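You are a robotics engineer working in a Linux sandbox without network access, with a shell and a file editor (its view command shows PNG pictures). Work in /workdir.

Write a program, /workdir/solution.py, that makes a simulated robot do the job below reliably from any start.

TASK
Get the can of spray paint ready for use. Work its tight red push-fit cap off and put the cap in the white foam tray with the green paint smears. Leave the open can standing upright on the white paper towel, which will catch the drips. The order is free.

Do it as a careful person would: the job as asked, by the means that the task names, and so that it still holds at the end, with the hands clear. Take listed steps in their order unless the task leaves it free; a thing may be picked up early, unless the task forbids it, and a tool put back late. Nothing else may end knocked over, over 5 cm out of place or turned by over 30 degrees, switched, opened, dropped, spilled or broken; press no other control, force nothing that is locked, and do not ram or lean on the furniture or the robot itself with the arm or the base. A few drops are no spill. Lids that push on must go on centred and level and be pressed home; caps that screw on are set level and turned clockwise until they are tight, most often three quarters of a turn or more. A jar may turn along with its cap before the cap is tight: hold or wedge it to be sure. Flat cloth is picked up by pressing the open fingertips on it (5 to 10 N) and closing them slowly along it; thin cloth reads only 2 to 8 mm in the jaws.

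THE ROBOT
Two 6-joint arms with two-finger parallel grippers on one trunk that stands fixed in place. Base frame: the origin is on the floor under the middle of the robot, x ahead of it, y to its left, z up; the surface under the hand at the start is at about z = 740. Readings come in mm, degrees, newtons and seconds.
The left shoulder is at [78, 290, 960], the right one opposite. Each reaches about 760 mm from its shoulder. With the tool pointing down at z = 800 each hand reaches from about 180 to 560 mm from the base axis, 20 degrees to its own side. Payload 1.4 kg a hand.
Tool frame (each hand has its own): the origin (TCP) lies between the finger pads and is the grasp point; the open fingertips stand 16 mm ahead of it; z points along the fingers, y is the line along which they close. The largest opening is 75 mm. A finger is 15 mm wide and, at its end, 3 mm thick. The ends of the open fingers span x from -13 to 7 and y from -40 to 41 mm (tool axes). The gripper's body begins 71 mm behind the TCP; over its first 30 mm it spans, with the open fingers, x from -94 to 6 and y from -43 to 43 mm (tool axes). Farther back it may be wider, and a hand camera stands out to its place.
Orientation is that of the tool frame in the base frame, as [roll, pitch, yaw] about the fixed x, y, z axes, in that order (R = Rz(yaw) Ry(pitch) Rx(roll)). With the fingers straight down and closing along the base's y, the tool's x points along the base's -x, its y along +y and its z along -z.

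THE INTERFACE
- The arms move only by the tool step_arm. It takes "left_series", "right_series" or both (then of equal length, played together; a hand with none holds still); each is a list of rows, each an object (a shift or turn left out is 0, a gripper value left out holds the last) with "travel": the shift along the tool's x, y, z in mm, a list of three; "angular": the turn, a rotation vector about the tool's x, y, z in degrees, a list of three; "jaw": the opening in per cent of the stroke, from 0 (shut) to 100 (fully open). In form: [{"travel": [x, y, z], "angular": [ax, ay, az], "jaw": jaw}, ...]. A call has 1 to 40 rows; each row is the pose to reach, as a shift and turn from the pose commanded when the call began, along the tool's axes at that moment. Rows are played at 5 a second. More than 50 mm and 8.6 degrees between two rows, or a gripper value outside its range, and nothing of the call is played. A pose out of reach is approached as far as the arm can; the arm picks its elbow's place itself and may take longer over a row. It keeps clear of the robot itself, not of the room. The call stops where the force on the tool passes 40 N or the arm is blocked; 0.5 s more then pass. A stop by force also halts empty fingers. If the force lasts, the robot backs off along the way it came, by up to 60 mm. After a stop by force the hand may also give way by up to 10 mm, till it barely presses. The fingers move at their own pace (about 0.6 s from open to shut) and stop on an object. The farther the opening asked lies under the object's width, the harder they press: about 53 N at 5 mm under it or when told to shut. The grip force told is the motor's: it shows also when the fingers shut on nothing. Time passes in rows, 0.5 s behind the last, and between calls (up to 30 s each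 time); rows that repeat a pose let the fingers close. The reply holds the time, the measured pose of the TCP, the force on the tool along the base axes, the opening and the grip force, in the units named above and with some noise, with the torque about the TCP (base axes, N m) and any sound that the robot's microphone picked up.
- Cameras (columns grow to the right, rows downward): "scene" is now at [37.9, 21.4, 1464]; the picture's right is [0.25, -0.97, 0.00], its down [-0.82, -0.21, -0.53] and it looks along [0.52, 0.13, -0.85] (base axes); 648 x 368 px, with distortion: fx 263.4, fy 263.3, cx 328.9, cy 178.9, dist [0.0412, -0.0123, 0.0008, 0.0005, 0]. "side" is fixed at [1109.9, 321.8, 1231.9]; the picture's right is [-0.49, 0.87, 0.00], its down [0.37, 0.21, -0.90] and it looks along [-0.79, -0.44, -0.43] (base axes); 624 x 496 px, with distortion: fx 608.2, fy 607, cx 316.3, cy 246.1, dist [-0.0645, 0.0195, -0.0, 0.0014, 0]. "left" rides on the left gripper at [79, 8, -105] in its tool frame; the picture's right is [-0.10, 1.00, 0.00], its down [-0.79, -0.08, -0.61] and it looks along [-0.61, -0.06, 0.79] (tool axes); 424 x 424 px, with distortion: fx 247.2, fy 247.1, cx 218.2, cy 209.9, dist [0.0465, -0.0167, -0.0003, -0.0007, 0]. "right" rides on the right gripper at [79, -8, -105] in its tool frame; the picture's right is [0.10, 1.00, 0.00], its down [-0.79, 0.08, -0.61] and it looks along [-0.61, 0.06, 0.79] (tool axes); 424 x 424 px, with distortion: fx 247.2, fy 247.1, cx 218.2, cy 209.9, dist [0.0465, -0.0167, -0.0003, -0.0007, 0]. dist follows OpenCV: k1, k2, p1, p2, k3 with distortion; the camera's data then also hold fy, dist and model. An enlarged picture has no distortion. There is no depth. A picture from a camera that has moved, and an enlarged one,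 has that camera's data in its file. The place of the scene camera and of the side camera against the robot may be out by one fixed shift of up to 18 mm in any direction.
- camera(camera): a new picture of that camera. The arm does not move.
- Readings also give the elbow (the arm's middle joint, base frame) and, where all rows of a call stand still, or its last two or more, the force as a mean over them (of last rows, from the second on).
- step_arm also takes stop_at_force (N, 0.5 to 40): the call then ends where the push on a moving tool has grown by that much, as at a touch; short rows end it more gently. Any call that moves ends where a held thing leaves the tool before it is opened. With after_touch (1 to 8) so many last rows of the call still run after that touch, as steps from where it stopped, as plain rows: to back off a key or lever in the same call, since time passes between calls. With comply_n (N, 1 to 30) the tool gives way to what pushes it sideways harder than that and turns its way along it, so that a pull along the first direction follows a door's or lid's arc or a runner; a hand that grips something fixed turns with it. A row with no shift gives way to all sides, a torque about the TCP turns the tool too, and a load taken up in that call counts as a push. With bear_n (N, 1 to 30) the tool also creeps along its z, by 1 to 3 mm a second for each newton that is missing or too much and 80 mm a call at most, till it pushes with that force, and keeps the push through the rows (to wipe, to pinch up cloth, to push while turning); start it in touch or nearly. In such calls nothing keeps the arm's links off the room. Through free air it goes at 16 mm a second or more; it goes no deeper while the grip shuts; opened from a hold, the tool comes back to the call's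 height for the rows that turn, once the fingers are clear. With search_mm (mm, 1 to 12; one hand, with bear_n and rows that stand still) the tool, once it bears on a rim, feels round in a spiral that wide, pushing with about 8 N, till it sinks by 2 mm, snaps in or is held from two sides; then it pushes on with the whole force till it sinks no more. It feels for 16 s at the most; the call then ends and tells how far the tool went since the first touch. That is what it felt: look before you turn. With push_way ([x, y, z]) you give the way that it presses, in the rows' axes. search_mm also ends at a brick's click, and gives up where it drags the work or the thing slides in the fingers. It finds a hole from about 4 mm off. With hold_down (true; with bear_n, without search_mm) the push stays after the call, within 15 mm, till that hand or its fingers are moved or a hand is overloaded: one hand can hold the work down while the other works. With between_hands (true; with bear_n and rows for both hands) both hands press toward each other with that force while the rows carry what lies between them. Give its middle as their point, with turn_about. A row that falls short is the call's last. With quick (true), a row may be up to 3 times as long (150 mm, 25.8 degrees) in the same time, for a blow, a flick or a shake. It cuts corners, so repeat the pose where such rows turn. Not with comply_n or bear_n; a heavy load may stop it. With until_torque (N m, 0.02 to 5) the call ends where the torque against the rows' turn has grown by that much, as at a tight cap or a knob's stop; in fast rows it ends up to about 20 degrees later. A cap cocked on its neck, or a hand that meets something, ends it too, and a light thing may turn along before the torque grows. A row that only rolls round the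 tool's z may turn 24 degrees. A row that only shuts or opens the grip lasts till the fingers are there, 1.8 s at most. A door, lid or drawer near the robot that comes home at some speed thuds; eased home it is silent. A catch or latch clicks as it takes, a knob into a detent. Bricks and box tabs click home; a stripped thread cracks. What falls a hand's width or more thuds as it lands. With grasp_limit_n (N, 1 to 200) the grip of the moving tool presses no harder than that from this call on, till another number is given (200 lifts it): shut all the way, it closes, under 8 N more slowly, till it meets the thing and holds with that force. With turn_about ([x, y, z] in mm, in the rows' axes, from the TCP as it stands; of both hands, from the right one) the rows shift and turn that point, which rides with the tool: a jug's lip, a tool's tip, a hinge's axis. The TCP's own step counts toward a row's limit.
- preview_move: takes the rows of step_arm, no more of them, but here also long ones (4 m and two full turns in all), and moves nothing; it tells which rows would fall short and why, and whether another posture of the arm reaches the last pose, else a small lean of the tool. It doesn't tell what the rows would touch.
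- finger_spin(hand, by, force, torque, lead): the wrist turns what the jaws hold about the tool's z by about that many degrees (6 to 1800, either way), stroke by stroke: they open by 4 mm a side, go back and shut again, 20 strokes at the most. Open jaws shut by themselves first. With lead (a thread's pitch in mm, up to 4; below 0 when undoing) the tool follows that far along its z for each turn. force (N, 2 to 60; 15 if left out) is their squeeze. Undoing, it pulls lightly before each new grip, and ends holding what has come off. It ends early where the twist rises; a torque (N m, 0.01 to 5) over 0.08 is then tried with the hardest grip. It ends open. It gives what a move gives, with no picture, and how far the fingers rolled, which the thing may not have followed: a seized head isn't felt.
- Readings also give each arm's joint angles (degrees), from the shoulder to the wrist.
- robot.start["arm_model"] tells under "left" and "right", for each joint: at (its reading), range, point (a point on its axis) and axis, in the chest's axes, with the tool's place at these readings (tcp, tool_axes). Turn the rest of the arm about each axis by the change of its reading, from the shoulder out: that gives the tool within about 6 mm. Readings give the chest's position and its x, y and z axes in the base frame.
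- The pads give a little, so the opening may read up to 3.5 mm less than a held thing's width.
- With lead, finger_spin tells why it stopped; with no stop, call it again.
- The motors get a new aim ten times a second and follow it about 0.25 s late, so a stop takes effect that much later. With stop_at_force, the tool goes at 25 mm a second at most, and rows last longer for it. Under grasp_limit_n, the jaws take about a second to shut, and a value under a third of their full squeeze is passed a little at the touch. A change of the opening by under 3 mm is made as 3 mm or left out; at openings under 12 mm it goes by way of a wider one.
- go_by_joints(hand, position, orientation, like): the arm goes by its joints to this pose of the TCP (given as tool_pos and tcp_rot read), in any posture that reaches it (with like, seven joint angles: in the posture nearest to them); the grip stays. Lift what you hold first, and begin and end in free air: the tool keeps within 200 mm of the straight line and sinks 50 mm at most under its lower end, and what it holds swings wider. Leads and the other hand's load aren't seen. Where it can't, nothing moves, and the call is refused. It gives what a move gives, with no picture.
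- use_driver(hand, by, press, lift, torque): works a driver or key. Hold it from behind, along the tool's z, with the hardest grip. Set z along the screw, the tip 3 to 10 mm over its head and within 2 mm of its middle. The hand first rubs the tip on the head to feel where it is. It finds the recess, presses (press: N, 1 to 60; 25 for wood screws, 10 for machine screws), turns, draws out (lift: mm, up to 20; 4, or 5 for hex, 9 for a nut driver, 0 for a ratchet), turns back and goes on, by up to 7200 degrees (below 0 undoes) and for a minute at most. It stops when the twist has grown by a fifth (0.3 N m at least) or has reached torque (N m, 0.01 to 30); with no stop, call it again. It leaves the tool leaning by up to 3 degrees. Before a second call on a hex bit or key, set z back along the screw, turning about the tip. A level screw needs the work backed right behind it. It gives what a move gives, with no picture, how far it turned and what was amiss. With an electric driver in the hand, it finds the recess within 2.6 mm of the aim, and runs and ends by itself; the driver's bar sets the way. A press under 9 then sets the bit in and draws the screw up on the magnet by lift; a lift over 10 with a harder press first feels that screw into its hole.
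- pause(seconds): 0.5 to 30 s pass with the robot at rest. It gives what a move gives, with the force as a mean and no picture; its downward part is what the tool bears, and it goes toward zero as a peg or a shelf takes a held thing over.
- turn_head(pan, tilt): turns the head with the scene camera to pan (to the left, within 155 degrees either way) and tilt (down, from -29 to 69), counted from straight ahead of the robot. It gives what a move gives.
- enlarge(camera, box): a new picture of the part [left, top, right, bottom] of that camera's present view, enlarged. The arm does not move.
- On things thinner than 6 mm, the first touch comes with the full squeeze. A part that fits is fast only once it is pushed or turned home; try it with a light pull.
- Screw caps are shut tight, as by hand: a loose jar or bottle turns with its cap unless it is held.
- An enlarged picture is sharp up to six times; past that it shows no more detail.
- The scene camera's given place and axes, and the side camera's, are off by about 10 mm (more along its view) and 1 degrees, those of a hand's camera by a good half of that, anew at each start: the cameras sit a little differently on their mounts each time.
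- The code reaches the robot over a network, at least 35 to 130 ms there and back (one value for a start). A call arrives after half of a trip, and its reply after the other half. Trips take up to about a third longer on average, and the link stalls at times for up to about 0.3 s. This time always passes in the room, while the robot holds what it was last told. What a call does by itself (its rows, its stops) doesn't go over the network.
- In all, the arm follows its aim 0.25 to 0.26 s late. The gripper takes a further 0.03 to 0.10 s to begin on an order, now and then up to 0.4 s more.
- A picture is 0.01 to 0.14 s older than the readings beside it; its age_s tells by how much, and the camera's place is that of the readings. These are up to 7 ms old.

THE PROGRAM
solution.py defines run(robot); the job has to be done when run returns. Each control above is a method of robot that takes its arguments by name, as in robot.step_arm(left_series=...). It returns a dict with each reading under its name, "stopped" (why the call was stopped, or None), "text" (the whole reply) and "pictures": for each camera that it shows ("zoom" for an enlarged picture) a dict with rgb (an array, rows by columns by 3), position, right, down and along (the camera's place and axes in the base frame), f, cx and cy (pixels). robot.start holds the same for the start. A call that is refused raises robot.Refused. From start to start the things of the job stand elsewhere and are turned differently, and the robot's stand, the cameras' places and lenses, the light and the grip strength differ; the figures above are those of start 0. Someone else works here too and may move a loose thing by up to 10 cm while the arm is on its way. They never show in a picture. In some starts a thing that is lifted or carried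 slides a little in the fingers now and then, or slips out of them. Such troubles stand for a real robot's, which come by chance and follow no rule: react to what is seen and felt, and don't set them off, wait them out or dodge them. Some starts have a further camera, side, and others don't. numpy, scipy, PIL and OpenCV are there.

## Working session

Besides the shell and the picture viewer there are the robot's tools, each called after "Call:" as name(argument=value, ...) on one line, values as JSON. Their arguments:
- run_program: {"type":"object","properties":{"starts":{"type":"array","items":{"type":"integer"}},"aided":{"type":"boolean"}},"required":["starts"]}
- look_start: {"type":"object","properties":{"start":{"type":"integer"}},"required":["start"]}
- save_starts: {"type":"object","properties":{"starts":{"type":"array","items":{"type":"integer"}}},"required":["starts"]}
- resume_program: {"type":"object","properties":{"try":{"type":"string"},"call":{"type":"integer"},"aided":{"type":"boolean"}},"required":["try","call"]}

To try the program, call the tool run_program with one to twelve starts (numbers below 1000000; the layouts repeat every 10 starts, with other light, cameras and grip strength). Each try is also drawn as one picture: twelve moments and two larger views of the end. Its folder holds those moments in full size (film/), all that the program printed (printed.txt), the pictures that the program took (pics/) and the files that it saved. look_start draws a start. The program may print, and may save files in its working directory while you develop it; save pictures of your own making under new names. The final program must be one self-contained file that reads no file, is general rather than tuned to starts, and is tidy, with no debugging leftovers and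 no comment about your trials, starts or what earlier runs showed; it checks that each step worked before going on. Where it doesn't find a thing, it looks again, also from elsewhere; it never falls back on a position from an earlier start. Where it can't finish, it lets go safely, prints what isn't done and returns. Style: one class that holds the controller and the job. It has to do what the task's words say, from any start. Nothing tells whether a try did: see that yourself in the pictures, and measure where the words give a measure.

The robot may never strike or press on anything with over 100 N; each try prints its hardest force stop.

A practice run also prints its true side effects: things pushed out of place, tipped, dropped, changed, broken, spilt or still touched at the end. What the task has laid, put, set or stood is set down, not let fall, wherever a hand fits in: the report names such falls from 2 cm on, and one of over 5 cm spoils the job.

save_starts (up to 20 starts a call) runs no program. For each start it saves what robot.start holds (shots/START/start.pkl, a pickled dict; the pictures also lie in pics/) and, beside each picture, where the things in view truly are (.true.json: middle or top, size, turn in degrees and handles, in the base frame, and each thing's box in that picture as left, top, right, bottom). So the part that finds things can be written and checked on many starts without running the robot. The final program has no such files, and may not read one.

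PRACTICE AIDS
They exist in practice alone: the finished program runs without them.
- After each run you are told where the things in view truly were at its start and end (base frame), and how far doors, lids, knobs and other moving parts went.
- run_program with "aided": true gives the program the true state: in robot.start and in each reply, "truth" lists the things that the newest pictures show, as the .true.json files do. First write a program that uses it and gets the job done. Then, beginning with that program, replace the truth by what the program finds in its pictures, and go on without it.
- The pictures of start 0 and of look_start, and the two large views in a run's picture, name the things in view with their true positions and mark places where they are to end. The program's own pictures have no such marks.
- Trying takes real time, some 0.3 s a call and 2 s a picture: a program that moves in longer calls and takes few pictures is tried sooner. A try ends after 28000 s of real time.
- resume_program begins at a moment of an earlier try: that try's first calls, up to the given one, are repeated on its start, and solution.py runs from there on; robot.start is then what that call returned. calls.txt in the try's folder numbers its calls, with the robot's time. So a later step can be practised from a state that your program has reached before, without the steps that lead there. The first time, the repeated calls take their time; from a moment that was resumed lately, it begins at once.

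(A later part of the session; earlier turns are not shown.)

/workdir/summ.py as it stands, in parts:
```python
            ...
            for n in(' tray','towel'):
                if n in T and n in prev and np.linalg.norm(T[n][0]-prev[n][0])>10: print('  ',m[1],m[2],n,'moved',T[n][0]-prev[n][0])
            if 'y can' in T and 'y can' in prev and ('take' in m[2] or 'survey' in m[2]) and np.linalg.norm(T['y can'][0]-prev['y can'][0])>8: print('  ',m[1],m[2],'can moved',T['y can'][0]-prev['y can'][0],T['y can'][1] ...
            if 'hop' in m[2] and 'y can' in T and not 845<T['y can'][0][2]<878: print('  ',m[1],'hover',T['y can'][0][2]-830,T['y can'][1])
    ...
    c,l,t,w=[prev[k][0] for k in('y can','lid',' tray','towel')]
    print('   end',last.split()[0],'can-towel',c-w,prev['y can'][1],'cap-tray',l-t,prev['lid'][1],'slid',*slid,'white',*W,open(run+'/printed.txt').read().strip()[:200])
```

Call:
run_program(starts=[35,36,37,38,39,40,41,42,43,44,45,46], aided=true)

```text
start 35: the program ran to its end; ended at 336 s after 201 calls; force stops 0; side effects: none; picture: runs/029_start35/film.png
truly, at the start (base frame, mm): spray can middle [600.0, 175.0, 830.0], turned -92.0 degrees; white foam tray middle [330.0, -116.0, 751.0], turned 141.0 degrees; stained paper towel middle [659.0, -88.0, 742.0], its own corners [[685.0, 14.0, 741.0], [554.0, -101.0, 741.0], [633.0, -191.0, 741.0], [764.0, -75.0, 741.0]], 100% lying open; black spare pickup middle [423.0, -330.0, 749.0], turned -159.0 degrees; mint spare pickup middle [440.0, -242.0, 749.0], turned -141.0 degrees; cream spare pickup middle [514.0, -239.0, 749.0], turned -118.0 degrees; coil tester middle [560.0, -376.0, 758.0], turned -135.0 degrees; tester power button middle [552.0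, -421.0, 776.0], slid to -0.0 (shut 0.0, open 2.0); temperature dial middle [450.0, -492.0, 777.0], turned to 135.0 degrees (shut 0.0, open 270.0); soldering iron lead middle [302.0, -465.0, 748.0]; soldering station power button middle [417.0, -534.0, 804.0], slid to -0.0 (shut 0.0, open 2.0); 9 V cell middle [608.0, -424.0, 773.0], turned -135.0 degrees; soldering station middle [484.0, -554.0, 789.0], turned -135.0 degrees; lid middle [600.0, 175.0, 913.0], turned -92.0 degrees; rinsing glass middle [693.0, -438.0, 786.0], turned -135.0 degrees; soldering iron middle [354.0, -651.0, 778.0], turned -135.0 degrees
truly, at the end (base frame, mm): spray can middle [671.0, -85.0, 830.0], turned -132.0 degrees; white foam tray middle [333.0, -122.0, 751.0], turned 141.0 degrees; stained paper towel middle [658.0, -88.0, 741.0], its own corners [[684.0, 15.0, 741.0], [553.0, -101.0, 744.0], [633.0, -191.0, 741.0], [764.0, -75.0, 741.0]], 100% lying open; soldering iron lead middle [302.0, -465.0, 748.0]; soldering station power button middle [417.0, -534.0, 804.0], slid to -0.0 (shut 0.0, open 2.0); temperature dial middle [450.0, -492.0, 777.0], turned to 135.0 degrees (shut 0.0, open 270.0); black spare pickup middle [423.0, -330.0, 749.0], turned -159.0 degrees; soldering iron middle [354.0, -651.0, 778.0], turned -135.0 degrees; soldering station middle [484.0, -554.0, 789.0], turned -135.0 degrees; potentiometer in its wooden jig middle [198.0, -651.0, 755.0], turned -149.0 degrees; mint spare pickup middle [440.0, -242.0, 749.0], turned -141.0 degrees; soldering iron stand middle [359.0, -656.0, 768.0], turned -135.0 degrees; tester power button middle [552.0, -421.0, 776.0], slid to -0.0 (shut 0.0, open 2.0); coil tester middle [560.0, -376.0, 758.0], turned -135.0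 degrees; lid middle [328.0, -128.0, 770.0], turned -66.0 degrees; cream spare pickup middle [514.0, -239.0, 749.0], turned -118.0 degrees
truly, parts that move: tester power button slides from 0 (shut) to 2 (open) mm: -0 at the start, -0 to -0 on the way, -0 at the end; temperature dial turns from 0 (shut) to 270 (open) degrees: 135 at the start, 135 to 135 on the way, 135 at the end; soldering station power button slides from 0 (shut) to 2 (open) mm: -0 at the start, -0 to -0 on the way, -0 at the end
Setback: the can has slid in the left hand
Setback: the can has left the right hand
Setback: the can has left the right hand
Setback: the can has slid in the right hand
Done.

start 36: the program ran to its end; ended at 226 s after 142 calls; force stops 0; side effects: none; picture: runs/029_start36/film.png
truly, at the start (base frame, mm): spray can middle [434.0, 119.0, 830.0], turned -129.0 degrees; white foam tray middle [307.0, -102.0, 751.0], turned -100.0 degrees; stained paper towel middle [659.0, -88.0, 742.0], its own corners [[685.0, 14.0, 741.0], [554.0, -101.0, 741.0], [633.0, -191.0, 741.0], [764.0, -75.0, 741.0]], 100% lying open; lid middle [434.0, 119.0, 913.0], turned -129.0 degrees; mint spare pickup middle [440.0, -242.0, 749.0], turned -141.0 degrees; black spare pickup middle [423.0, -330.0, 749.0], turned -159.0 degrees; cream spare pickup middle [514.0, -239.0, 749.0], turned -118.0 degrees
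truly, at the end (base frame, mm): spray can middle [656.0, -80.0, 830.0], turned 153.0 degrees; white foam tray middle [310.0, -109.0, 751.0], turned -100.0 degrees; stained paper towel middle [655.0, -84.0, 742.0], its own corners [[683.0, 17.0, 751.0], [551.0, -95.0, 745.0], [630.0, -187.0, 741.0], [758.0, -70.0, 743.0]], 100% lying open; soldering station power button middle [417.0, -534.0, 804.0], slid to -0.0 (shut 0.0, open 2.0); soldering iron lead middle [302.0, -465.0, 748.0]; temperature dial middle [450.0, -492.0, 777.0], turned to 135.0 degrees (shut 0.0, open 270.0); soldering iron middle [354.0, -651.0, 778.0], turned -135.0 degrees; black spare pickup middle [423.0, -330.0, 749.0], turned -159.0 degrees; soldering station middle [484.0, -554.0, 789.0], turned -135.0 degrees; potentiometer in its wooden jig middle [198.0, -651.0, 755.0], turned -149.0 degrees; soldering iron stand middle [359.0, -656.0, 768.0], turned -135.0 degrees; tester power button middle [552.0, -421.0, 776.0], slid to -0.0 (shut 0.0, open 2.0); mint spare pickup middle [440.0, -242.0, 749.0], turned -141.0 degrees; coil tester middle [560.0, -376.0, 758.0], turned -135.0 degrees; lid middle [301.0, -114.0, 770.0], turned -106.0 degrees; cream spare pickup middle [514.0, -239.0, 749.0], turned -118.0 degrees
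truly, parts that move: soldering station power button slides from 0 (shut) to 2 (open) mm: -0 at the start, -0 to -0 on the way, -0 at the end; temperature dial turns from 0 (shut) to 270 (open) degrees: 135 at the start, 135 to 135 on the way, 135 at the end; tester power button slides from 0 (shut) to 2 (open) mm: -0 at the start, -0 to -0 on the way, -0 at the end
Done.

start 37: the program ran to its end; ended at 216 s after 132 calls; force stops 0; side effects: none; picture: runs/029_start37/film.png
truly, at the start (base frame, mm): spray can middle [564.0, 149.0, 830.0], turned -93.0 degrees; white foam tray middle [387.0, -60.0, 751.0], turned 52.0 degrees; stained paper towel middle [765.0, -52.0, 742.0], its own corners [[791.0, 50.0, 741.0], [660.0, -66.0, 741.0], [740.0, -156.0, 741.0], [870.0, -40.0, 741.0]], 100% lying open; soldering iron lead middle [408.0, -430.0, 748.0]; black spare pickup middle [529.0, -294.0, 749.0], turned -159.0 degrees; mint spare pickup middle [546.0, -206.0, 749.0], turned -141.0 degrees; temperature dial middle [556.0, -457.0, 777.0], turned to 135.0 degrees (shut 0.0, open 270.0); soldering station power button middle [523.0, -499.0, 804.0], slid to -0.0 (shut 0.0, open 2.0); cream spare pickup middle [620.0, -204.0, 749.0], turned -118.0 degrees; coil tester middle [666.0, -341.0, 758.0], turned -135.0 degrees; tester power button middle [658.0, -385.0, 776.0], slid to -0.0 (shut 0.0, open 2.0); soldering station middle [590.0, -519.0, 789.0], turned -135.0 degrees; lid middle [564.0, 149.0, 913.0], turned -93.0 degrees; soldering iron middle [460.0, -616.0, 778.0], turned -135.0 degrees; 9 V cell middle [714.0, -389.0, 773.0], turned -135.0 degrees; soldering iron stand middle [465.0, -620.0, 768.0], turned -135.0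 degrees
truly, at the end (base frame, mm): spray can middle [751.0, -63.0, 830.0], turned -133.0 degrees; white foam tray middle [391.0, -66.0, 751.0], turned 53.0 degrees; stained paper towel middle [765.0, -53.0, 741.0], its own corners [[792.0, 50.0, 741.0], [660.0, -64.0, 747.0], [739.0, -156.0, 741.0], [871.0, -42.0, 741.0]], 100% lying open; soldering iron lead middle [408.0, -430.0, 748.0]; potentiometer in its wooden jig middle [304.0, -615.0, 755.0], turned -149.0 degrees; soldering station power button middle [523.0, -499.0, 804.0], slid to -0.0 (shut 0.0, open 2.0); soldering iron middle [460.0, -616.0, 778.0], turned -135.0 degrees; bottle cap middle [286.0, -732.0, 803.0], turned -110.0 degrees; temperature dial middle [556.0, -457.0, 777.0], turned to 135.0 degrees (shut 0.0, open 270.0); soldering iron stand middle [465.0, -620.0, 768.0], turned -135.0 degrees; green paint dropper bottle middle [286.0, -732.0, 774.0], turned -110.0 degrees; black spare pickup middle [529.0, -294.0, 749.0], turned -159.0 degrees; bottle cap middle [223.0, -760.0, 803.0], turned -175.0 degrees; soldering station middle [590.0, -519.0, 789.0], turned -135.0 degrees; paint sample board middle [141.0, -686.0, 746.0], turned -126.0 degrees; red paint dropper bottle middle [223.0, -760.0, 774.0], turned -175.0 degrees
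truly, parts that move: temperature dial turns from 0 (shut) to 270 (open) degrees: 135 at the start, 135 to 135 on the way, 135 at the end; soldering station power button slides from 0 (shut) to 2 (open) mm: -0 at the start, -0 to -0 on the way, -0 at the end; tester power button slides from 0 (shut) to 2 (open) mm: -0 at the start, -0 to -0 on the way, -0 at the end
Setback: the can has left the right hand
Done.

start 38: the program ran to its end; ended at 225 s after 143 calls; force stops 0; side effects: none; picture: runs/029_start38/film.png
truly, at the start (base frame, mm): spray can middle [607.0, 23.0, 830.0], turned -113.0 degrees; white foam tray middle [344.0, -102.0, 751.0], turned 55.0 degrees; stained paper towel middle [694.0, -123.0, 742.0], its own corners [[721.0, -21.0, 741.0], [589.0, -137.0, 741.0], [669.0, -226.0, 741.0], [800.0, -110.0, 741.0]], 100% lying open; lid middle [607.0, 23.0, 913.0], turned -113.0 degrees; mint spare pickup middle [476.0, -277.0, 749.0], turned -141.0 degrees; black spare pickup middle [459.0, -365.0, 749.0], turned -159.0 degrees; cream spare pickup middle [549.0, -274.0, 749.0], turned -118.0 degrees
truly, at the end (base frame, mm): spray can middle [676.0, -119.0, 830.0], turned -179.0 degrees; white foam tray middle [349.0, -109.0, 751.0], turned 56.0 degrees; stained paper towel middle [694.0, -123.0, 741.0], its own corners [[719.0, -20.0, 741.0], [589.0, -136.0, 746.0], [669.0, -226.0, 741.0], [800.0, -110.0, 741.0]], 100% lying open; soldering iron lead middle [338.0, -501.0, 748.0]; soldering station power button middle [452.0, -569.0, 804.0], slid to -0.0 (shut 0.0, open 2.0); black spare pickup middle [459.0, -365.0, 749.0], turned -159.0 degrees; temperature dial middle [485.0, -527.0, 777.0], turned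 to 135.0 degrees (shut 0.0, open 270.0); soldering iron middle [390.0, -687.0, 778.0], turned -135.0 degrees; mint spare pickup middle [476.0, -277.0, 749.0], turned -141.0 degrees; soldering station middle [519.0, -590.0, 789.0], turned -135.0 degrees; potentiometer in its wooden jig middle [233.0, -686.0, 755.0], turned -149.0 degrees; tester power button middle [588.0, -456.0, 776.0], slid to -0.0 (shut 0.0, open 2.0); soldering iron stand middle [394.0, -691.0, 768.0], turned -135.0 degrees; coil tester middle [595.0, -411.0, 758.0], turned -135.0 degrees; lid middle [349.0, -103.0, 770.0], turned -68.0 degrees; cream spare pickup middle [549.0, -274.0, 749.0], turned -118.0 degrees
truly, parts that move: tester power button slides from 0 (shut) to 2 (open) mm: -0 at the start, -0 to -0 on the way, -0 at the end; soldering station power button slides from 0 (shut) to 2 (open) mm: -0 at the start, -0 to -0 on the way, -0 at the end; temperature dial turns from 0 (shut) to 270 (open) degrees: 135 at the start, 135 to 135 on the way, 135 at the end
Done.

start 39: the program ran to its end; ended at 188 s after 114 calls; force stops 0; side effects: none; picture: runs/029_start39/film.png
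truly, at the start (base frame, mm): spray can middle [664.0, 80.0, 830.0], turned 83.0 degrees; white foam tray middle [367.0, -160.0, 751.0], turned 38.0 degrees; stained paper towel middle [729.0, -88.0, 742.0], its own corners [[756.0, 15.0, 741.0], [625.0, -101.0, 741.0], [704.0, -191.0, 741.0], [835.0, -75.0, 741.0]], 100% lying open; lid middle [664.0, 80.0, 913.0], turned 83.0 degrees; mint spare pickup middle [511.0, -242.0, 749.0], turned -141.0 degrees; black spare pickup middle [494.0, -330.0, 749.0], turned -159.0 degrees
truly, at the end (base frame, mm): spray can middle [731.0, -88.0, 830.0], turned 15.0 degrees; white foam tray middle [369.0, -164.0, 751.0], turned 39.0 degrees; stained paper towel middle [729.0, -87.0, 741.0], its own corners [[755.0, 15.0, 741.0], [624.0, -101.0, 745.0], [704.0, -191.0, 741.0], [835.0, -75.0, 741.0]], 100% lying open; soldering iron lead middle [373.0, -465.0, 748.0]; soldering station power button middle [487.0, -534.0, 804.0], slid to -0.0 (shut 0.0, open 2.0); soldering iron middle [425.0, -651.0, 778.0], turned -135.0 degrees; temperature dial middle [521.0, -492.0, 777.0], turned to 135.0 degrees (shut 0.0, open 270.0); potentiometer in its wooden jig middle [269.0, -650.0, 755.0], turned -149.0 degrees; black spare pickup middle [494.0, -330.0, 749.0], turned -159.0 degrees; soldering station middle [554.0, -554.0, 789.0], turned -135.0 degrees; lid middle [382.0, -155.0, 770.0], turned 120.0 degrees; soldering iron stand middle [430.0, -656.0, 768.0], turned -135.0 degrees; bottle cap middle [251.0, -767.0, 803.0], turned -110.0 degrees; mint spare pickup middle [511.0, -242.0, 749.0], turned -141.0 degrees; tester power button middle [623.0, -421.0, 776.0], slid to -0.0 (shut 0.0, open 2.0); green paint dropper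 bottle middle [251.0, -767.0, 774.0], turned -110.0 degrees
truly, parts that move: soldering station power button slides from 0 (shut) to 2 (open) mm: -0 at the start, -0 to -0 on the way, -0 at the end; temperature dial turns from 0 (shut) to 270 (open) degrees: 135 at the start, 135 to 135 on the way, 135 at the end; tester power button slides from 0 (shut) to 2 (open) mm: -0 at the start, -0 to -0 on the way, -0 at the end
Done.

start 40: the program ran to its end; ended at 192 s after 120 calls; force stops 0; side effects: none; picture: runs/029_start40/film.png
truly, at the start (base frame, mm): spray can middle [713.0, 68.0, 830.0], turned 29.0 degrees; white foam tray middle [387.0, -101.0, 751.0], turned -128.0 degrees; stained paper towel middle [729.0, -88.0, 742.0], its own corners [[756.0, 14.0, 741.0], [625.0, -101.0, 741.0], [704.0, -191.0, 741.0], [835.0, -75.0, 741.0]], 100% lying open; black spare pickup middle [494.0, -330.0, 749.0], turned -159.0 degrees; mint spare pickup middle [511.0, -242.0, 749.0], turned -141.0 degrees; soldering iron lead middle [373.0, -465.0, 748.0]; cream spare pickup middle [584.0, -239.0, 749.0], turned -118.0 degrees; temperature dial middle [520.0, -492.0, 777.0], turned to 135.0 degrees (shut 0.0, open 270.0); soldering station power button middle [487.0, -534.0, 804.0], slid to -0.0 (shut 0.0, open 2.0); coil tester middle [631.0, -376.0, 758.0], turned -135.0 degrees; tester power button middle [623.0, -421.0, 776.0], slid to -0.0 (shut 0.0, open 2.0); soldering station middle [554.0, -554.0, 789.0], turned -135.0 degrees; 9 V cell middle [679.0, -424.0, 773.0], turned -135.0 degrees; potentiometer in its wooden jig middle [269.0, -651.0, 755.0], turned -149.0 degrees; rinsing glass middle [764.0, -438.0, 786.0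], turned -135.0 degrees
truly, at the end (base frame, mm): spray can middle [707.0, -86.0, 830.0], turned -54.0 degrees; white foam tray middle [392.0, -108.0, 751.0], turned -127.0 degrees; stained paper towel middle [729.0, -88.0, 741.0], its own corners [[755.0, 15.0, 741.0], [624.0, -100.0, 746.0], [704.0, -191.0, 741.0], [835.0, -76.0, 741.0]], 100% lying open; soldering iron lead middle [373.0, -465.0, 748.0]; soldering station power button middle [487.0, -534.0, 804.0], slid to -0.0 (shut 0.0, open 2.0); soldering iron middle [425.0, -651.0, 778.0], turned -135.0 degrees; temperature dial middle [520.0, -492.0, 777.0], turned to 135.0 degrees (shut 0.0, open 270.0); potentiometer in its wooden jig middle [269.0, -651.0, 755.0], turned -149.0 degrees; black spare pickup middle [494.0, -330.0, 749.0], turned -159.0 degrees; soldering station middle [554.0, -554.0, 789.0], turned -135.0 degrees; soldering iron stand middle [430.0, -656.0, 768.0], turned -135.0 degrees; mint spare pickup middle [511.0, -242.0, 749.0], turned -141.0 degrees; bottle cap middle [251.0, -767.0, 803.0], turned -110.0 degrees; lid middle [382.0, -109.0, 770.0], turned 56.0 degrees; tester power button middle [623.0, -421.0, 776.0], slid to -0.0 (shut 0.0, open 2.0); green paint dropper bottle middle [251.0, -767.0, 774.0], turned -110.0 degrees
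truly, parts that move: temperature dial turns from 0 (shut) to 270 (open) degrees: 135 at the start, 135 to 135 on the way, 135 at the end; soldering station power button slides from 0 (shut) to 2 (open) mm: -0 at the start, -0 to -0 on the way, -0 at the end; tester power button slides from 0 (shut) to 2 (open) mm: -0 at the start, -0 to -0 on the way, -0 at the end
Done.

start 41: the program ran to its end; ended at 183 s after 112 calls; force stops 0; side effects: none; picture: runs/029_start41/film.png
truly, at the start (base frame, mm): spray can middle [553.0, 120.0, 830.0], turned 101.0 degrees; white foam tray middle [305.0, -135.0, 751.0], turned 135.0 degrees; stained paper towel middle [659.0, -88.0, 742.0], its own corners [[685.0, 14.0, 741.0], [554.0, -101.0, 741.0], [633.0, -191.0, 741.0], [764.0, -75.0, 741.0]], 100% lying open; black spare pickup middle [423.0, -330.0, 749.0], turned -159.0 degrees; mint spare pickup middle [440.0, -242.0, 749.0], turned -141.0 degrees; cream spare pickup middle [514.0, -239.0, 749.0], turned -118.0 degrees; coil tester middle [560.0, -376.0, 758.0], turned -135.0 degrees; tester power button middle [552.0, -421.0, 776.0], slid to -0.0 (shut 0.0, open 2.0); temperature dial middle [450.0, -492.0, 777.0], turned to 135.0 degrees (shut 0.0, open 270.0); soldering iron lead middle [302.0, -465.0, 748.0]; soldering station power button middle [417.0, -534.0, 804.0], slid to -0.0 (shut 0.0, open 2.0); 9 V cell middle [608.0, -424.0, 773.0], turned -135.0 degrees; soldering station middle [484.0, -554.0, 789.0], turned -135.0 degrees; lid middle [553.0, 120.0, 913.0], turned 101.0 degrees; rinsing glass middle [693.0, -438.0, 786.0], turned -135.0 degrees; tablet middle [798.0, -220.0, 780.0], turned -154.0 degrees
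truly, at the end (base frame, mm): spray can middle [648.0, -90.0, 830.0], turned 12.0 degrees; white foam tray middle [309.0, -143.0, 751.0], turned 135.0 degrees; stained paper towel middle [660.0, -87.0, 742.0], its own corners [[688.0, 15.0, 747.0], [555.0, -98.0, 746.0], [634.0, -189.0, 741.0], [766.0, -75.0, 741.0]], 100% lying open; soldering station power button middle [417.0, -534.0, 804.0], slid to -0.0 (shut 0.0, open 2.0); soldering iron lead middle [302.0, -465.0, 748.0]; temperature dial middle [450.0, -492.0, 777.0], turned to 135.0 degrees (shut 0.0, open 270.0); soldering iron middle [354.0, -651.0, 778.0], turned -135.0 degrees; black spare pickup middle [423.0, -330.0, 749.0], turned -159.0 degrees; soldering station middle [484.0, -554.0, 789.0], turned -135.0 degrees; potentiometer in its wooden jig middle [198.0, -651.0, 755.0], turned -149.0 degrees; soldering iron stand middle [359.0, -656.0, 768.0], turned -135.0 degrees; tester power button middle [552.0, -421.0, 776.0], slid to -0.0 (shut 0.0, open 2.0); mint spare pickup middle [440.0, -242.0, 749.0], turned -141.0 degrees; coil tester middle [560.0, -376.0, 758.0], turned -135.0 degrees; lid middle [307.0, -136.0, 770.0], turned 128.0 degrees; cream spare pickup middle [514.0, -239.0, 749.0], turned -118.0 degrees
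truly, parts that move: tester power button slides from 0 (shut) to 2 (open) mm: -0 at the start, -0 to -0 on the way, -0 at the end; temperature dial turns from 0 (shut) to 270 (open) degrees: 135 at the start, 135 to 135 on the way, 135 at the end; soldering station power button slides from 0 (shut) to 2 (open) mm: -0 at the start, -0 to -0 on the way, -0 at the end
Done.

start 42: the program ran to its end; ended at 175 s after 109 calls; force stops 0; side effects: none; picture: runs/029_start42/film.png
truly, at the start (base frame, mm): spray can middle [516.0, 10.0, 830.0], turned -175.0 degrees; white foam tray middle [342.0, -161.0, 751.0], turned 42.0 degrees; stained paper towel middle [659.0, -88.0, 742.0], its own corners [[685.0, 14.0, 741.0], [554.0, -101.0, 741.0], [633.0, -191.0, 741.0], [764.0, -75.0, 741.0]], 100% lying open; lid middle [516.0, 10.0, 913.0], turned -175.0 degrees; mint spare pickup middle [440.0, -242.0, 749.0], turned -141.0 degrees; black spare pickup middle [423.0, -330.0, 749.0], turned -159.0 degrees; cream spare pickup middle [514.0, -239.0, 749.0], turned -118.0 degrees; soldering iron lead middle [302.0, -465.0, 748.0]
truly, at the end (base frame, mm): spray can middle [666.0, -83.0, 830.0], turned 119.0 degrees; white foam tray middle [343.0, -164.0, 751.0], turned 42.0 degrees; stained paper towel middle [658.0, -88.0, 741.0], its own corners [[684.0, 15.0, 741.0], [553.0, -101.0, 744.0], [633.0, -191.0, 741.0], [764.0, -75.0, 741.0]], 100% lying open; soldering station power button middle [417.0, -534.0, 804.0], slid to -0.0 (shut 0.0, open 2.0); soldering iron lead middle [302.0, -465.0, 748.0]; temperature dial middle [450.0, -492.0, 777.0], turned to 135.0 degrees (shut 0.0, open 270.0); black spare pickup middle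 [423.0, -330.0, 749.0], turned -159.0 degrees; soldering iron middle [354.0, -651.0, 778.0], turned -135.0 degrees; soldering station middle [484.0, -554.0, 789.0], turned -135.0 degrees; mint spare pickup middle [440.0, -242.0, 749.0], turned -141.0 degrees; lid middle [349.0, -164.0, 770.0], turned -137.0 degrees; potentiometer in its wooden jig middle [198.0, -651.0, 755.0], turned -149.0 degrees; tester power button middle [552.0, -421.0, 776.0], slid to -0.0 (shut 0.0, open 2.0); soldering iron stand middle [359.0, -656.0, 768.0], turned -135.0 degrees; coil tester middle [560.0, -376.0, 758.0], turned -135.0 degrees; cream spare pickup middle [514.0, -239.0, 749.0], turned -118.0 degrees
truly, parts that move: soldering station power button slides from 0 (shut) to 2 (open) mm: -0 at the start, -0 to -0 on the way, -0 at the end; temperature dial turns from 0 (shut) to 270 (open) degrees: 135 at the start, 135 to 135 on the way, 135 at the end; tester power button slides from 0 (shut) to 2 (open) mm: -0 at the start, -0 to -0 on the way, -0 at the end
Done.

start 43: the program ran to its end; ended at 179 s after 111 calls; force stops 0; side effects: none; picture: runs/029_start43/film.png
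truly, at the start (base frame, mm): spray can middle [501.0, 233.0, 830.0], turned 48.0 degrees; white foam tray middle [330.0, -3.0, 751.0], turned -122.0 degrees; stained paper towel middle [659.0, -17.0, 742.0], its own corners [[685.0, 85.0, 741.0], [554.0, -31.0, 741.0], [633.0, -120.0, 741.0], [764.0, -5.0, 741.0]], 100% lying open; black spare pickup middle [423.0, -259.0, 749.0], turned -159.0 degrees; temperature dial middle [450.0, -421.0, 777.0], turned to 135.0 degrees (shut 0.0, open 270.0); soldering station power button middle [417.0, -463.0, 804.0], slid to -0.0 (shut 0.0, open 2.0); soldering iron lead middle [302.0, -395.0, 748.0]; mint spare pickup middle [440.0, -171.0, 749.0], turned -141.0 degrees; tester power button middle [552.0, -350.0, 776.0], slid to -0.0 (shut 0.0, open 2.0); coil tester middle [560.0, -305.0, 758.0], turned -135.0 degrees; cream spare pickup middle [514.0, -168.0, 749.0], turned -118.0 degrees; soldering station middle [484.0, -484.0, 789.0], turned -135.0 degrees; 9 V cell middle [608.0, -354.0, 773.0], turned -135.0 degrees; lid middle [501.0, 233.0, 913.0], turned 48.0 degrees; soldering iron middle [354.0, -581.0, 778.0], turned -135.0 degrees; soldering iron stand middle [359.0, -585.0, 768.0], turned -135.0 degrees
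truly, at the end (base frame, mm): spray can middle [645.0, -16.0, 830.0], turned -23.0 degrees; white foam tray middle [335.0, -9.0, 751.0], turned -122.0 degrees; stained paper towel middle [659.0, -17.0, 741.0], its own corners [[684.0, 86.0, 741.0], [553.0, -30.0, 745.0], [633.0, -120.0, 741.0], [764.0, -4.0, 741.0]], 100% lying open; soldering station power button middle [417.0, -463.0, 804.0], slid to -0.0 (shut 0.0, open 2.0); soldering iron lead middle [302.0, -395.0, 748.0]; soldering iron middle [354.0, -581.0, 778.0], turned -135.0 degrees; temperature dial middle [450.0, -421.0, 777.0], turned to 135.0 degrees (shut 0.0, open 270.0); soldering station middle [484.0, -484.0, 789.0], turned -135.0 degrees; potentiometer in its wooden jig middle [198.0, -580.0, 755.0], turned -149.0 degrees; soldering iron stand middle [359.0, -585.0, 768.0], turned -135.0 degrees; black spare pickup middle [423.0, -259.0, 749.0], turned -159.0 degrees; bottle cap middle [180.0, -697.0, 803.0], turned -110.0 degrees; tester power button middle [552.0, -350.0, 776.0], slid to -0.0 (shut 0.0, open 2.0); reel of solder middle [314.0, -686.0, 760.0], turned -124.0 degrees; green paint dropper bottle middle [180.0, -697.0, 774.0], turned -110.0 degrees; coil tester middle [560.0, -305.0, 758.0], turned -135.0 degrees
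truly, parts that move: temperature dial turns from 0 (shut) to 270 (open) degrees: 135 at the start, 135 to 135 on the way, 135 at the end; soldering station power button slides from 0 (shut) to 2 (open) mm: -0 at the start, -0 to -0 on the way, -0 at the end; tester power button slides from 0 (shut) to 2 (open) mm: -0 at the start, -0 to -0 on the way, -0 at the end
Done.

start 44: the program ran to its end; ended at 187 s after 111 calls; force stops 0; side effects: none; picture: runs/029_start44/film.png
truly, at the start (base frame, mm): spray can middle [600.0, 28.0, 830.0], turned 40.0 degrees; white foam tray middle [313.0, -161.0, 751.0], turned -144.0 degrees; stained paper towel middle [694.0, -123.0, 742.0], its own corners [[721.0, -21.0, 741.0], [589.0, -137.0, 741.0], [669.0, -226.0, 741.0], [800.0, -110.0, 741.0]], 100% lying open; lid middle [600.0, 28.0, 913.0], turned 40.0 degrees; mint spare pickup middle [476.0, -277.0, 749.0], turned -141.0 degrees; black spare pickup middle [459.0, -365.0, 749.0], turned -159.0 degrees; cream spare pickup middle [549.0, -274.0, 749.0], turned -118.0 degrees
truly, at the end (base frame, mm): spray can middle [695.0, -121.0, 830.0], turned -29.0 degrees; white foam tray middle [317.0, -170.0, 751.0], turned -144.0 degrees; stained paper towel middle [694.0, -122.0, 741.0], its own corners [[719.0, -19.0, 741.0], [589.0, -136.0, 743.0], [669.0, -226.0, 741.0], [799.0, -109.0, 741.0]], 100% lying open; soldering iron lead middle [338.0, -501.0, 748.0]; soldering station power button middle [452.0, -569.0, 804.0], slid to -0.0 (shut 0.0, open 2.0); temperature dial middle [485.0, -527.0, 777.0], turned to 135.0 degrees (shut 0.0, open 270.0); black spare pickup middle [459.0, -365.0, 749.0], turned -159.0 degrees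; soldering iron middle [390.0, -687.0, 778.0], turned -135.0 degrees; lid middle [311.0, -163.0, 770.0], turned 74.0 degrees; soldering station middle [519.0, -590.0, 789.0], turned -135.0 degrees; mint spare pickup middle [476.0, -277.0, 749.0], turned -141.0 degrees; potentiometer in its wooden jig middle [233.0, -686.0, 755.0], turned -149.0 degrees; soldering iron stand middle [394.0, -691.0, 768.0], turned -135.0 degrees; tester power button middle [588.0, -456.0, 776.0], slid to -0.0 (shut 0.0, open 2.0); coil tester middle [595.0, -411.0, 758.0], turned -135.0 degrees; cream spare pickup middle [549.0, -274.0, 749.0], turned -118.0 degrees
truly, parts that move: soldering station power button slides from 0 (shut) to 2 (open) mm: -0 at the start, -0 to -0 on the way, -0 at the end; temperature dial turns from 0 (shut) to 270 (open) degrees: 135 at the start, 135 to 135 on the way, 135 at the end; tester power button slides from 0 (shut) to 2 (open) mm: -0 at the start, -0 to -0 on the way, -0 at the end
Done.

start 45: the program ran to its end; ended at 186 s after 115 calls; force stops 0; side effects: none; picture: runs/029_start45/film.png
truly, at the start (base frame, mm): spray can middle [600.0, 175.0, 830.0], turned -92.0 degrees; white foam tray middle [330.0, -116.0, 751.0], turned 141.0 degrees; stained paper towel middle [659.0, -88.0, 742.0], its own corners [[685.0, 14.0, 741.0], [554.0, -101.0, 741.0], [633.0, -191.0, 741.0], [764.0, -75.0, 741.0]], 100% lying open; black spare pickup middle [423.0, -330.0, 749.0], turned -159.0 degrees; mint spare pickup middle [440.0, -242.0, 749.0], turned -141.0 degrees; cream spare pickup middle [514.0, -239.0, 749.0], turned -118.0 degrees; coil tester middle [560.0, -376.0, 758.0], turned -135.0 degrees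; tester power button middle [552.0, -421.0, 776.0], slid to -0.0 (shut 0.0, open 2.0); temperature dial middle [450.0, -492.0, 777.0], turned to 135.0 degrees (shut 0.0, open 270.0); soldering iron lead middle [302.0, -465.0, 748.0]; soldering station power button middle [417.0, -534.0, 804.0], slid to -0.0 (shut 0.0, open 2.0); 9 V cell middle [608.0, -424.0, 773.0], turned -135.0 degrees; soldering station middle [484.0, -554.0, 789.0], turned -135.0 degrees; lid middle [600.0, 175.0, 913.0], turned -92.0 degrees; rinsing glass middle [693.0, -438.0, 786.0], turned -135.0 degrees; soldering iron middle [354.0, -651.0, 778.0], turned -135.0 degrees
truly, at the end (base frame, mm): spray can middle [657.0, -81.0, 830.0], turned -167.0 degrees; white foam tray middle [335.0, -125.0, 751.0], turned 141.0 degrees; stained paper towel middle [660.0, -87.0, 741.0], its own corners [[686.0, 16.0, 741.0], [554.0, -99.0, 746.0], [633.0, -190.0, 741.0], [765.0, -76.0, 741.0]], 100% lying open; soldering iron lead middle [302.0, -465.0, 748.0]; soldering station power button middle [417.0, -534.0, 804.0], slid to -0.0 (shut 0.0, open 2.0); temperature dial middle [450.0, -492.0, 777.0], turned to 135.0 degrees (shut 0.0, open 270.0); black spare pickup middle [423.0, -330.0, 749.0], turned -159.0 degrees; soldering iron middle [354.0, -651.0, 778.0], turned -135.0 degrees; soldering station middle [484.0, -554.0, 789.0], turned -135.0 degrees; potentiometer in its wooden jig middle [198.0, -651.0, 755.0], turned -149.0 degrees; mint spare pickup middle [440.0, -242.0, 749.0], turned -141.0 degrees; soldering iron stand middle [359.0, -656.0, 768.0], turned -135.0 degrees; tester power button middle [552.0, -421.0, 776.0], slid to -0.0 (shut 0.0, open 2.0); coil tester middle [560.0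, -376.0, 758.0], turned -135.0 degrees; lid middle [336.0, -119.0, 770.0], turned -66.0 degrees; cream spare pickup middle [514.0, -239.0, 749.0], turned -118.0 degrees
truly, parts that move: tester power button slides from 0 (shut) to 2 (open) mm: -0 at the start, -0 to -0 on the way, -0 at the end; temperature dial turns from 0 (shut) to 270 (open) degrees: 135 at the start, 135 to 135 on the way, 135 at the end; soldering station power button slides from 0 (shut) to 2 (open) mm: -0 at the start, -0 to -0 on the way, -0 at the end
Done.

start 46: the program ran to its end; ended at 188 s after 111 calls; force stops 0; side effects: none; picture: runs/029_start46/film.png
truly, at the start (base frame, mm): spray can middle [434.0, 119.0, 830.0], turned -129.0 degrees; white foam tray middle [307.0, -102.0, 751.0], turned -100.0 degrees; stained paper towel middle [659.0, -88.0, 742.0], its own corners [[685.0, 14.0, 741.0], [554.0, -101.0, 741.0], [633.0, -191.0, 741.0], [764.0, -75.0, 741.0]], 100% lying open; lid middle [434.0, 119.0, 913.0], turned -129.0 degrees; mint spare pickup middle [440.0, -242.0, 749.0], turned -141.0 degrees; black spare pickup middle [423.0, -330.0, 749.0], turned -159.0 degrees; cream spare pickup middle [514.0, -239.0, 749.0], turned -118.0 degrees
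truly, at the end (base frame, mm): spray can middle [667.0, -79.0, 830.0], turned 153.0 degrees; white foam tray middle [311.0, -108.0, 751.0], turned -100.0 degrees; stained paper towel middle [658.0, -88.0, 741.0], its own corners [[684.0, 15.0, 741.0], [553.0, -101.0, 744.0], [633.0, -191.0, 741.0], [764.0, -75.0, 741.0]], 100% lying open; soldering station power button middle [417.0, -534.0, 804.0], slid to -0.0 (shut 0.0, open 2.0); soldering iron lead middle [302.0, -465.0, 748.0]; temperature dial middle [450.0, -492.0, 777.0], turned to 135.0 degrees (shut 0.0, open 270.0); soldering iron middle [354.0, -651.0, 778.0], turned -135.0 degrees; black spare pickup middle [423.0, -330.0, 749.0], turned -159.0 degrees; soldering station middle [484.0, -554.0, 789.0], turned -135.0 degrees; potentiometer in its wooden jig middle [198.0, -651.0, 755.0], turned -149.0 degrees; soldering iron stand middle [359.0, -656.0, 768.0], turned -135.0 degrees; tester power button middle [552.0, -421.0, 776.0], slid to -0.0 (shut 0.0, open 2.0); mint spare pickup middle [440.0, -242.0, 749.0], turned -141.0 degrees; coil tester middle [560.0, -376.0, 758.0], turned -135.0 degrees; lid middle [314.0, -107.0, 770.0], turned -103.0 degrees; cream spare pickup middle [514.0, -239.0, 749.0], turned -118.0 degrees
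truly, parts that move: soldering station power button slides from 0 (shut) to 2 (open) mm: -0 at the start, -0 to -0 on the way, -0 at the end; temperature dial turns from 0 (shut) to 270 (open) degrees: 135 at the start, 135 to 135 on the way, 135 at the end; tester power button slides from 0 (shut) to 2 (open) mm: -0 at the start, -0 to -0 on the way, -0 at the end
Done.
```

```bash
cd /workdir; python3 summ.py runs/029_* | grep -v "tray moved" | cut -c1-160; cat > ctx.py <<'E'
import sys,re
run,a,b=sys.argv[1],int(sys.argv[2]),int(sys.argv[3]); n=0
for l in open(run+'/dev.txt'):
    if l[0].isdigit(): n=int(l.split()[0])
    if a<=n<=b:
        l=re.sub(r"\(' tray'.*?\), |\('towel'.*?\),? ?","",l.rstrip()); l=re.sub(r'^(\d+) \S*?(\w+/\w+) ',r'\1 \2 ',l)
        if 'enlarge' not in l and 'scene_view' not in l: print(l[:170])
E
```

```text
== runs/029_start35
   26 hover 0 2
   26 # SETBACK the can has slid in the left hand
   32 survey can moved [-18   3   0] 0
   63 survey can moved [  6   2 -30] 0
   93 uncap/put_can/lift_can/hop t 155.7   stopped in row 14 (right hand): the held thing left the tool; the commanded pose is now the measure
   93 # SETBACK the can has left the right hand
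   98 survey can moved [11  9  0] 0
   113 move_can/lift_can/hop t 192.8   stopped in row 14 (right hand): the held thing left the tool; the commanded pose is now the measure
   113 # SETBACK the can has left the right hand
   133 hover 1 2
   133 # SETBACK the can has slid in the right hand
   181 survey can moved [ 12   2 -25] 0
   end 201 can-towel [13  3 89] 0 cap-tray [-5 -6 19] 0 slid 26:66/0.72 133:29/0.87 168:3/0.85 170:2/0.81 white Setback: the can has slid in the left hand
Setback: the can has left the right hand
Setback: the can has left the right hand
Setback: the can has slid in the right hand
Done.
== runs/029_start36
   38 survey can moved [  6   3 -31] 0
   91 survey can moved [  6   3 -29] 0
   122 survey can moved [  9   1 -31] 0
   end 142 can-towel [ 1  4 88] 0 cap-tray [-9 -5 19] 0 slid 80:2/0.97 white Done.
== runs/029_start37
   37 survey can moved [  4   1 -30] 1
   67 uncap/put_can/lift_can/hop t 110.4   stopped in row 20 (right hand): the held thing left the tool; the commanded pose is now the measure
   67 # SETBACK the can has left the right hand
   72 survey can moved [3 8 0] 0
   112 survey can moved [  7   0 -25] 0
   end 132 can-towel [-14 -10  89] 0 cap-tray [184 242  60] 1 slid white Setback: the can has left the right hand
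Done.
== runs/029_start38
   38 survey can moved [  4   5 -30] 0
   67 survey can moved [  2   3 -31] 0
   123 survey can moved [  4  -2 -33] 0
   end 143 can-towel [-18   4  89] 0 cap-tray [ 0  6 19] 0 slid 109:0/0.8 white Done.
== runs/029_start39
   40 survey can moved [  6   5 -31] 0
   95 survey can moved [  5   2 -25] 0
   end 114 can-towel [ 2 -1 89] 0 cap-tray [13  9 19] 0 slid white Done.
== runs/029_start40
   43 survey can moved [  7  -6 -31] 0
   low 53 uncap/take camera right [(' 50 0.76
   100 survey can moved [  7  -3 -24] 0
   end 120 can-towel [-22   2  89] 0 cap-tray [-10  -1  19] 0 slid white Done.
== runs/029_start41
   39 survey can moved [  7   3 -28] 0
   92 survey can moved [  0 -10 -25] 0
   end 112 can-towel [-12  -3  88] 0 cap-tray [-2  7 19] 0 slid white Done.
== runs/029_start42
   36 survey can moved [  4   5 -27] 0
   89 survey can moved [  6   5 -30] 0
   end 109 can-towel [ 8  5 89] 0 cap-tray [ 6  0 19] 0 slid 72:-2/0.97 74:-2/0.97 76:-2/0.98 78:-2/0.97 white Done.
== runs/029_start43
   23 move_can/carry_can/hop t 34.7   stopped in row 11 (right hand): the arm was blocked; the commanded pose is now the measured one
   24 hover 2 6
   26 hover 54 6
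   38 survey can moved [  7   4 -30] 0
   92 survey can moved [  6   4 -26] 0
   end 111 can-towel [-14   1  89] 0 cap-tray [214 231  60] 5 slid white Done.
== runs/029_start44
   38 survey can moved [  6   4 -31] 0
   91 survey can moved [  7   0 -26] 0
   end 111 can-towel [ 1  1 89] 0 cap-tray [-6  7 19] 0 slid white Done.
== runs/029_start45
   41 survey can moved [  6   4 -32] 0
   95 survey can moved [  7   3 -30] 0
   end 115 can-towel [-3  6 89] 0 cap-tray [ 1  6 19] 0 slid 22:2/0.99 72:-2/0.86 77:-2/0.89 79:-2/0.89 81:-2/0.87 83:-2/0.89 white Done.
== runs/029_start46
   36 survey can moved [  3   3 -28] 0
   91 survey can moved [  7   0 -31] 0
   end 111 can-towel [ 9  9 89] 0 cap-tray [ 3  1 19] 0 slid white Done.
```

```bash
cd /workdir && sed -i "s/and np.linalg.norm(T\['y can'\]\[0\]-prev\['y can'\]\[0\])>8:/and prev['y can'][0][2]<835 and np.linalg.norm(T['y can'][0]-prev['y can'][0])>8:/; s/,open(run+'\/printed.txt').read().strip()\[:200\])/,open(run+'\/printed.txt').read().strip().split('\\\\n')[-1][:100])/; s/if n in T and n in prev and np.linalg.norm(T\[n\]\[0\]-prev\[n\]\[0\])>10/if n in T and n in prev and np.linalg.norm(T[n][0]-prev[n][0])>14/" summ.py; python3 ctx.py runs/029_start35 92 98; python3 ctx.py runs/029_start35 110 118; echo; python3 ctx.py runs/029_start37 66 72; echo; python3 ctx.py runs/029_start36 80 95; echo; python3 ctx.py runs/029_start38 38 42;python3 ctx.py runs/029_start38 67 70; echo; python3 ctx.py runs/029_start43 18 30
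```

```text
92 hold/label camera right [('y can', [477, 64, 830], 0), ('lid', [530, 161, 824], 3)]
93 lift_can/hop t 155.7 | R [482.1  78.7 929.8] [-133.   83.  -50.] F[-1. -1.  0.] g14.2/52 stopped in row 14 (right hand): the held thing left the tool; the commanded po
   # SETBACK the can has left the right hand
94 set_jaw/set_jaw t 157.3 | R [482.1  78.8 929.9] [-133.   83.  -50.] F[ 1. -0.  1.] g74.8/0
95 park t 159.8 | R [471.6  -6.3 973.6] [-136.   84.  -53.] F[ 5.  2. -2.] g74.8/0
96 park t 160.8 | R [467.   -8.7 995.3] [-142.   84.  -59.] F[-1.  0. -3.] g74.8/0
97 park t 166.6 | R [ 282.1 -426.8 1033.5] [179.  12. 160.] F[-5.  5. -5.] g74.8/0
98 survey turn_head None [('y can', [488, 73, 830], 0), ('lid', [529, 161, 824], 3)]
110 move_can/take t 187.3 | R [486.   79.4 856.3] [ 168.   78. -152.] F[-6. -4.  4.] g74.8/0
   # left over [-0.8, -0.7, 0.3]
111 set_jaw/set_jaw t 188.7 | R [486.5  78.9 856.6] [ 168.   78. -152.] F[-3. -2.  3.] g64.6/52
   # bias [-31.9, 0.2, 8.9] [-2.0, -2.4]
112 hold/label camera right [('y can', [487, 75, 830], 0), ('lid', [529, 161, 824], 3)]
113 lift_can/hop t 192.8 | R [498.   88.6 945.3] [ 145.   86. -175.] F[ 1.  1. -1.] g0.0/41 stopped in row 14 (right hand): the held thing left the tool; the commanded po
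   # SETBACK the can has left the right hand
114 set_jaw/set_jaw t 194.5 | R [498.2  88.3 945. ] [ 145.   86. -175.] F[-0. -1. -0.] g74.5/0
115 park t 196.9 | R [432.6  33.4 991.4] [ 143.   86. -177.] F[ 4.  4. -3.] g74.5/0
116 park t 201.5 | R [ 276.8 -428.7 1032.2] [180.  10. 160.] F[-3.  3. -1.] g74.5/0
117 survey turn_head None [('y can', [484, 68, 830], 0), ('lid', [531, 162, 825], 3)]

66 hold/label camera right [('y can', [516, 81, 830], 1), ('lid', [575, 175, 813], 1)]
67 lift_can/hop t 110.4 | R [529.9  92.7 919.8] [ 172.   85. -128.] F[-0. -1. -0.] g0.0/39 stopped in row 20 (right hand): the held thing left the tool; the commanded pos
   # SETBACK the can has left the right hand
68 set_jaw/set_jaw t 111.9 | R [531.   92.1 921.2] [ 173.   85. -127.] F[ 1.  0. -0.] g75.1/0
69 park t 114.3 | R [488.3  19.2 967.2] [ 168.   85. -132.] F[ 3.  2. -3.] g75.1/0
70 park t 115.4 | R [484.   17.1 992.5] [ 168.   84. -132.] F[ 0. -0. -3.] g75.1/0
71 park t 120.4 | R [ 281.9 -427.9 1033.3] [179.  11. 160.] F[-2.  2. -2.] g75.1/0
72 survey turn_head None [('y can', [519, 89, 830], 0), ('lid', [575, 176, 812], 1)]

80 check_slide/label camera right [('y can', [688, -54, 859], 1), ('lid', [544, 115, 821], 2)]
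   # slid 2 0.97
81 put_can/set_down t 130.2 | R [692.  -52.9 868.3] [ 160.   77. -176.] F[-1. -0. -1.] g65.1/53
82 put_can/set_down t 131.3 | R [689.9 -53.7 858.8] [ 160.   77. -176.] F[-1. -0. -1.] g65.1/54
83 put_can/set_down t 132.5 | R [689.9 -54.1 846.9] [ 160.   77. -176.] F[-9. -3. -1.] g65.1/54
84 put_can/set_down t 133.7 | R [691.3 -52.  846.4] [ 159.   78. -178.] F[-6. -2.  0.] g65.1/54
85 put_can/set_down t 134.9 | R [694.2 -52.3 846.6] [ 158.   79. -179.] F[-1.  0. -1.] g65.1/54
86 put_can/set_down t 136.1 | R [694.  -52.  846.2] [ 157.   79. -179.] F[ 0.  0. -1.] g65.1/54
   # down 29.3 True
87 set_jaw/set_jaw t 137.4 | R [694.9 -50.9 849.3] [ 157.   80. -180.] F[-0. -1. -1.] g75.0/0
88 park t 139.8 | R [617.3 -85.8 895.7] [155.  80. 179.] F[ 4.  2. -1.] g75.0/0
89 park t 141.4 | R [614.8 -87.1 997.5] [156.  80. 180.] F[-1.  0. -3.] g75.0/0
90 park t 145.6 | R [ 281.8 -429.5 1034.2] [179.  11. 160.] F[-3.  2. -4.] g75.0/0
91 survey turn_head None [('y can', [694, -51, 830], 0), ('lid', [543, 116, 820], 1)]
   # red 873.96 ('capped', [712.0, -25.0], 0.49) ('open', [728.0, -26.0], 0.98) ('cap', [816.0, -38.0], 0.34)
   # tray 1.12 [316.1, -82.6, 740.0]
   # towel 1.02 [683.1, -62.0, 740.0]
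   # on can [57.3, -1.5]
94 move_can/take t 153.7 | R [ 531.  -113.2  953. ] [-180.   64. -158.] F[-5. -3. -1.] g75.0/0
95 move_can/take camera right [('y can', [694, -51, 830], 0), ('lid', [543, 116, 820], 1)]
   # fit 210 [724.2, -30.6, 841.3] [1.7, -3.2] 0.86

38 survey turn_head None [('y can', [506, 46, 830], 0), ]
   # red 6104.42 ('capped', [523.0, 44.0], 0.86) ('open', [509.0, 43.0], 0.71) ('cap', [595.0, 52.0], 0.64)
   # tray 1.17 [351.6, -102.8, 740.0]
   # towel 1.19 [694.7, -125.0, 740.0]
   # spot [508.0, 39.0, 740.0]
41 move_can/take t 63.4 | R [356.3 -84.3 958.7] [ 179.   65. -144.] F[-2. -1.  2.] g75.1/0
42 move_can/take camera right [('y can', [506, 46, 830], 0), ('lid', [506, 46, 913], 0)]
   # fit 210 [505.9, 61.6, 869.7] [-1.4, -2.6] 0.98
67 survey turn_head None [('y can', [494, 45, 830], 0), ]
   # red 6015.01 ('capped', [502.0, 43.0], 0.85) ('open', [499.0, 43.0], 0.73) ('cap', [581.0, 52.0], 0.64)
   # tray 1.17 [351.6, -102.8, 740.0]
   # towel 1.19 [694.8, -125.0, 740.0]
   # spot [502.0, 42.0, 740.0]
70 uncap/take t 108.6 | R [ 500.6 -171.7  951.8] [-180.   64.  -90.] F[-8.  2. -1.] g75.1/0

18 move_can/take t 26.2 | R [492.3 241.9 875.6] [-158.   82. -108.] F[-4. -5.  3.] g75.1/0
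   # left over [0.8, 0.7, -0.0]
19 set_jaw/set_jaw t 27.6 | R [493.2 242.1 875.5] [-159.   82. -109.] F[-4. -5.  3.] g65.0/53
   # bias [-25.0, -1.0, 26.8] [-5.6, 2.7]
20 hold/label camera right [('y can', [500, 234, 830], 0), ('lid', [500, 234, 913], 0)]
21 lift_can/hop t 31.4 | R [495.7 246.6 902.9] [-154.   83. -104.] F[ 1.  0. -2.] g65.0/53
22 check_slide/label camera right [('y can', [504, 238, 854], 1), ('lid', [503, 238, 938], 1)]
   # slid 0 1.0
23 carry_can/hop t 34.7 | R [481.4 196.1 877.9] [-166.   77. -118.] F[ 0. -0. -1.] g65.0/53 stopped in row 11 (right hand): the arm was blocked; the commanded pose is now
24 check_slide/label camera right [('y can', [485, 185, 832], 6), ('lid', [491, 192, 916], 6)]
   # slid 0 0.99
25 carry_can/hop t 38.9 | R [493.3 168.1 931.5] [-108.   87.  -62.] F[-0.  0. -2.] g65.0/52
26 check_slide/label camera right [('y can', [501, 165, 884], 6), ('lid', [495, 158, 967], 6)]
   # slid 0 0.99
27 carry_can/hop t 41.5 | R [485.  119.4 904.9] [-162.   83. -120.] F[ 1.  0. -1.] g65.0/53
28 check_slide/label camera right [('y can', [490, 113, 860], 1), ('lid', [490, 112, 943], 1)]
   # slid 0 0.99
29 move_can/set_down t 42.8 | R [485.7 117.6 891.1] [-164.   82. -121.] F[-3. -2. -1.] g65.0/53
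30 move_can/set_down t 43.9 | R [485.7 117.3 878.3] [-162.   82. -119.] F[-3. -2. -1.] g65.0/52
```

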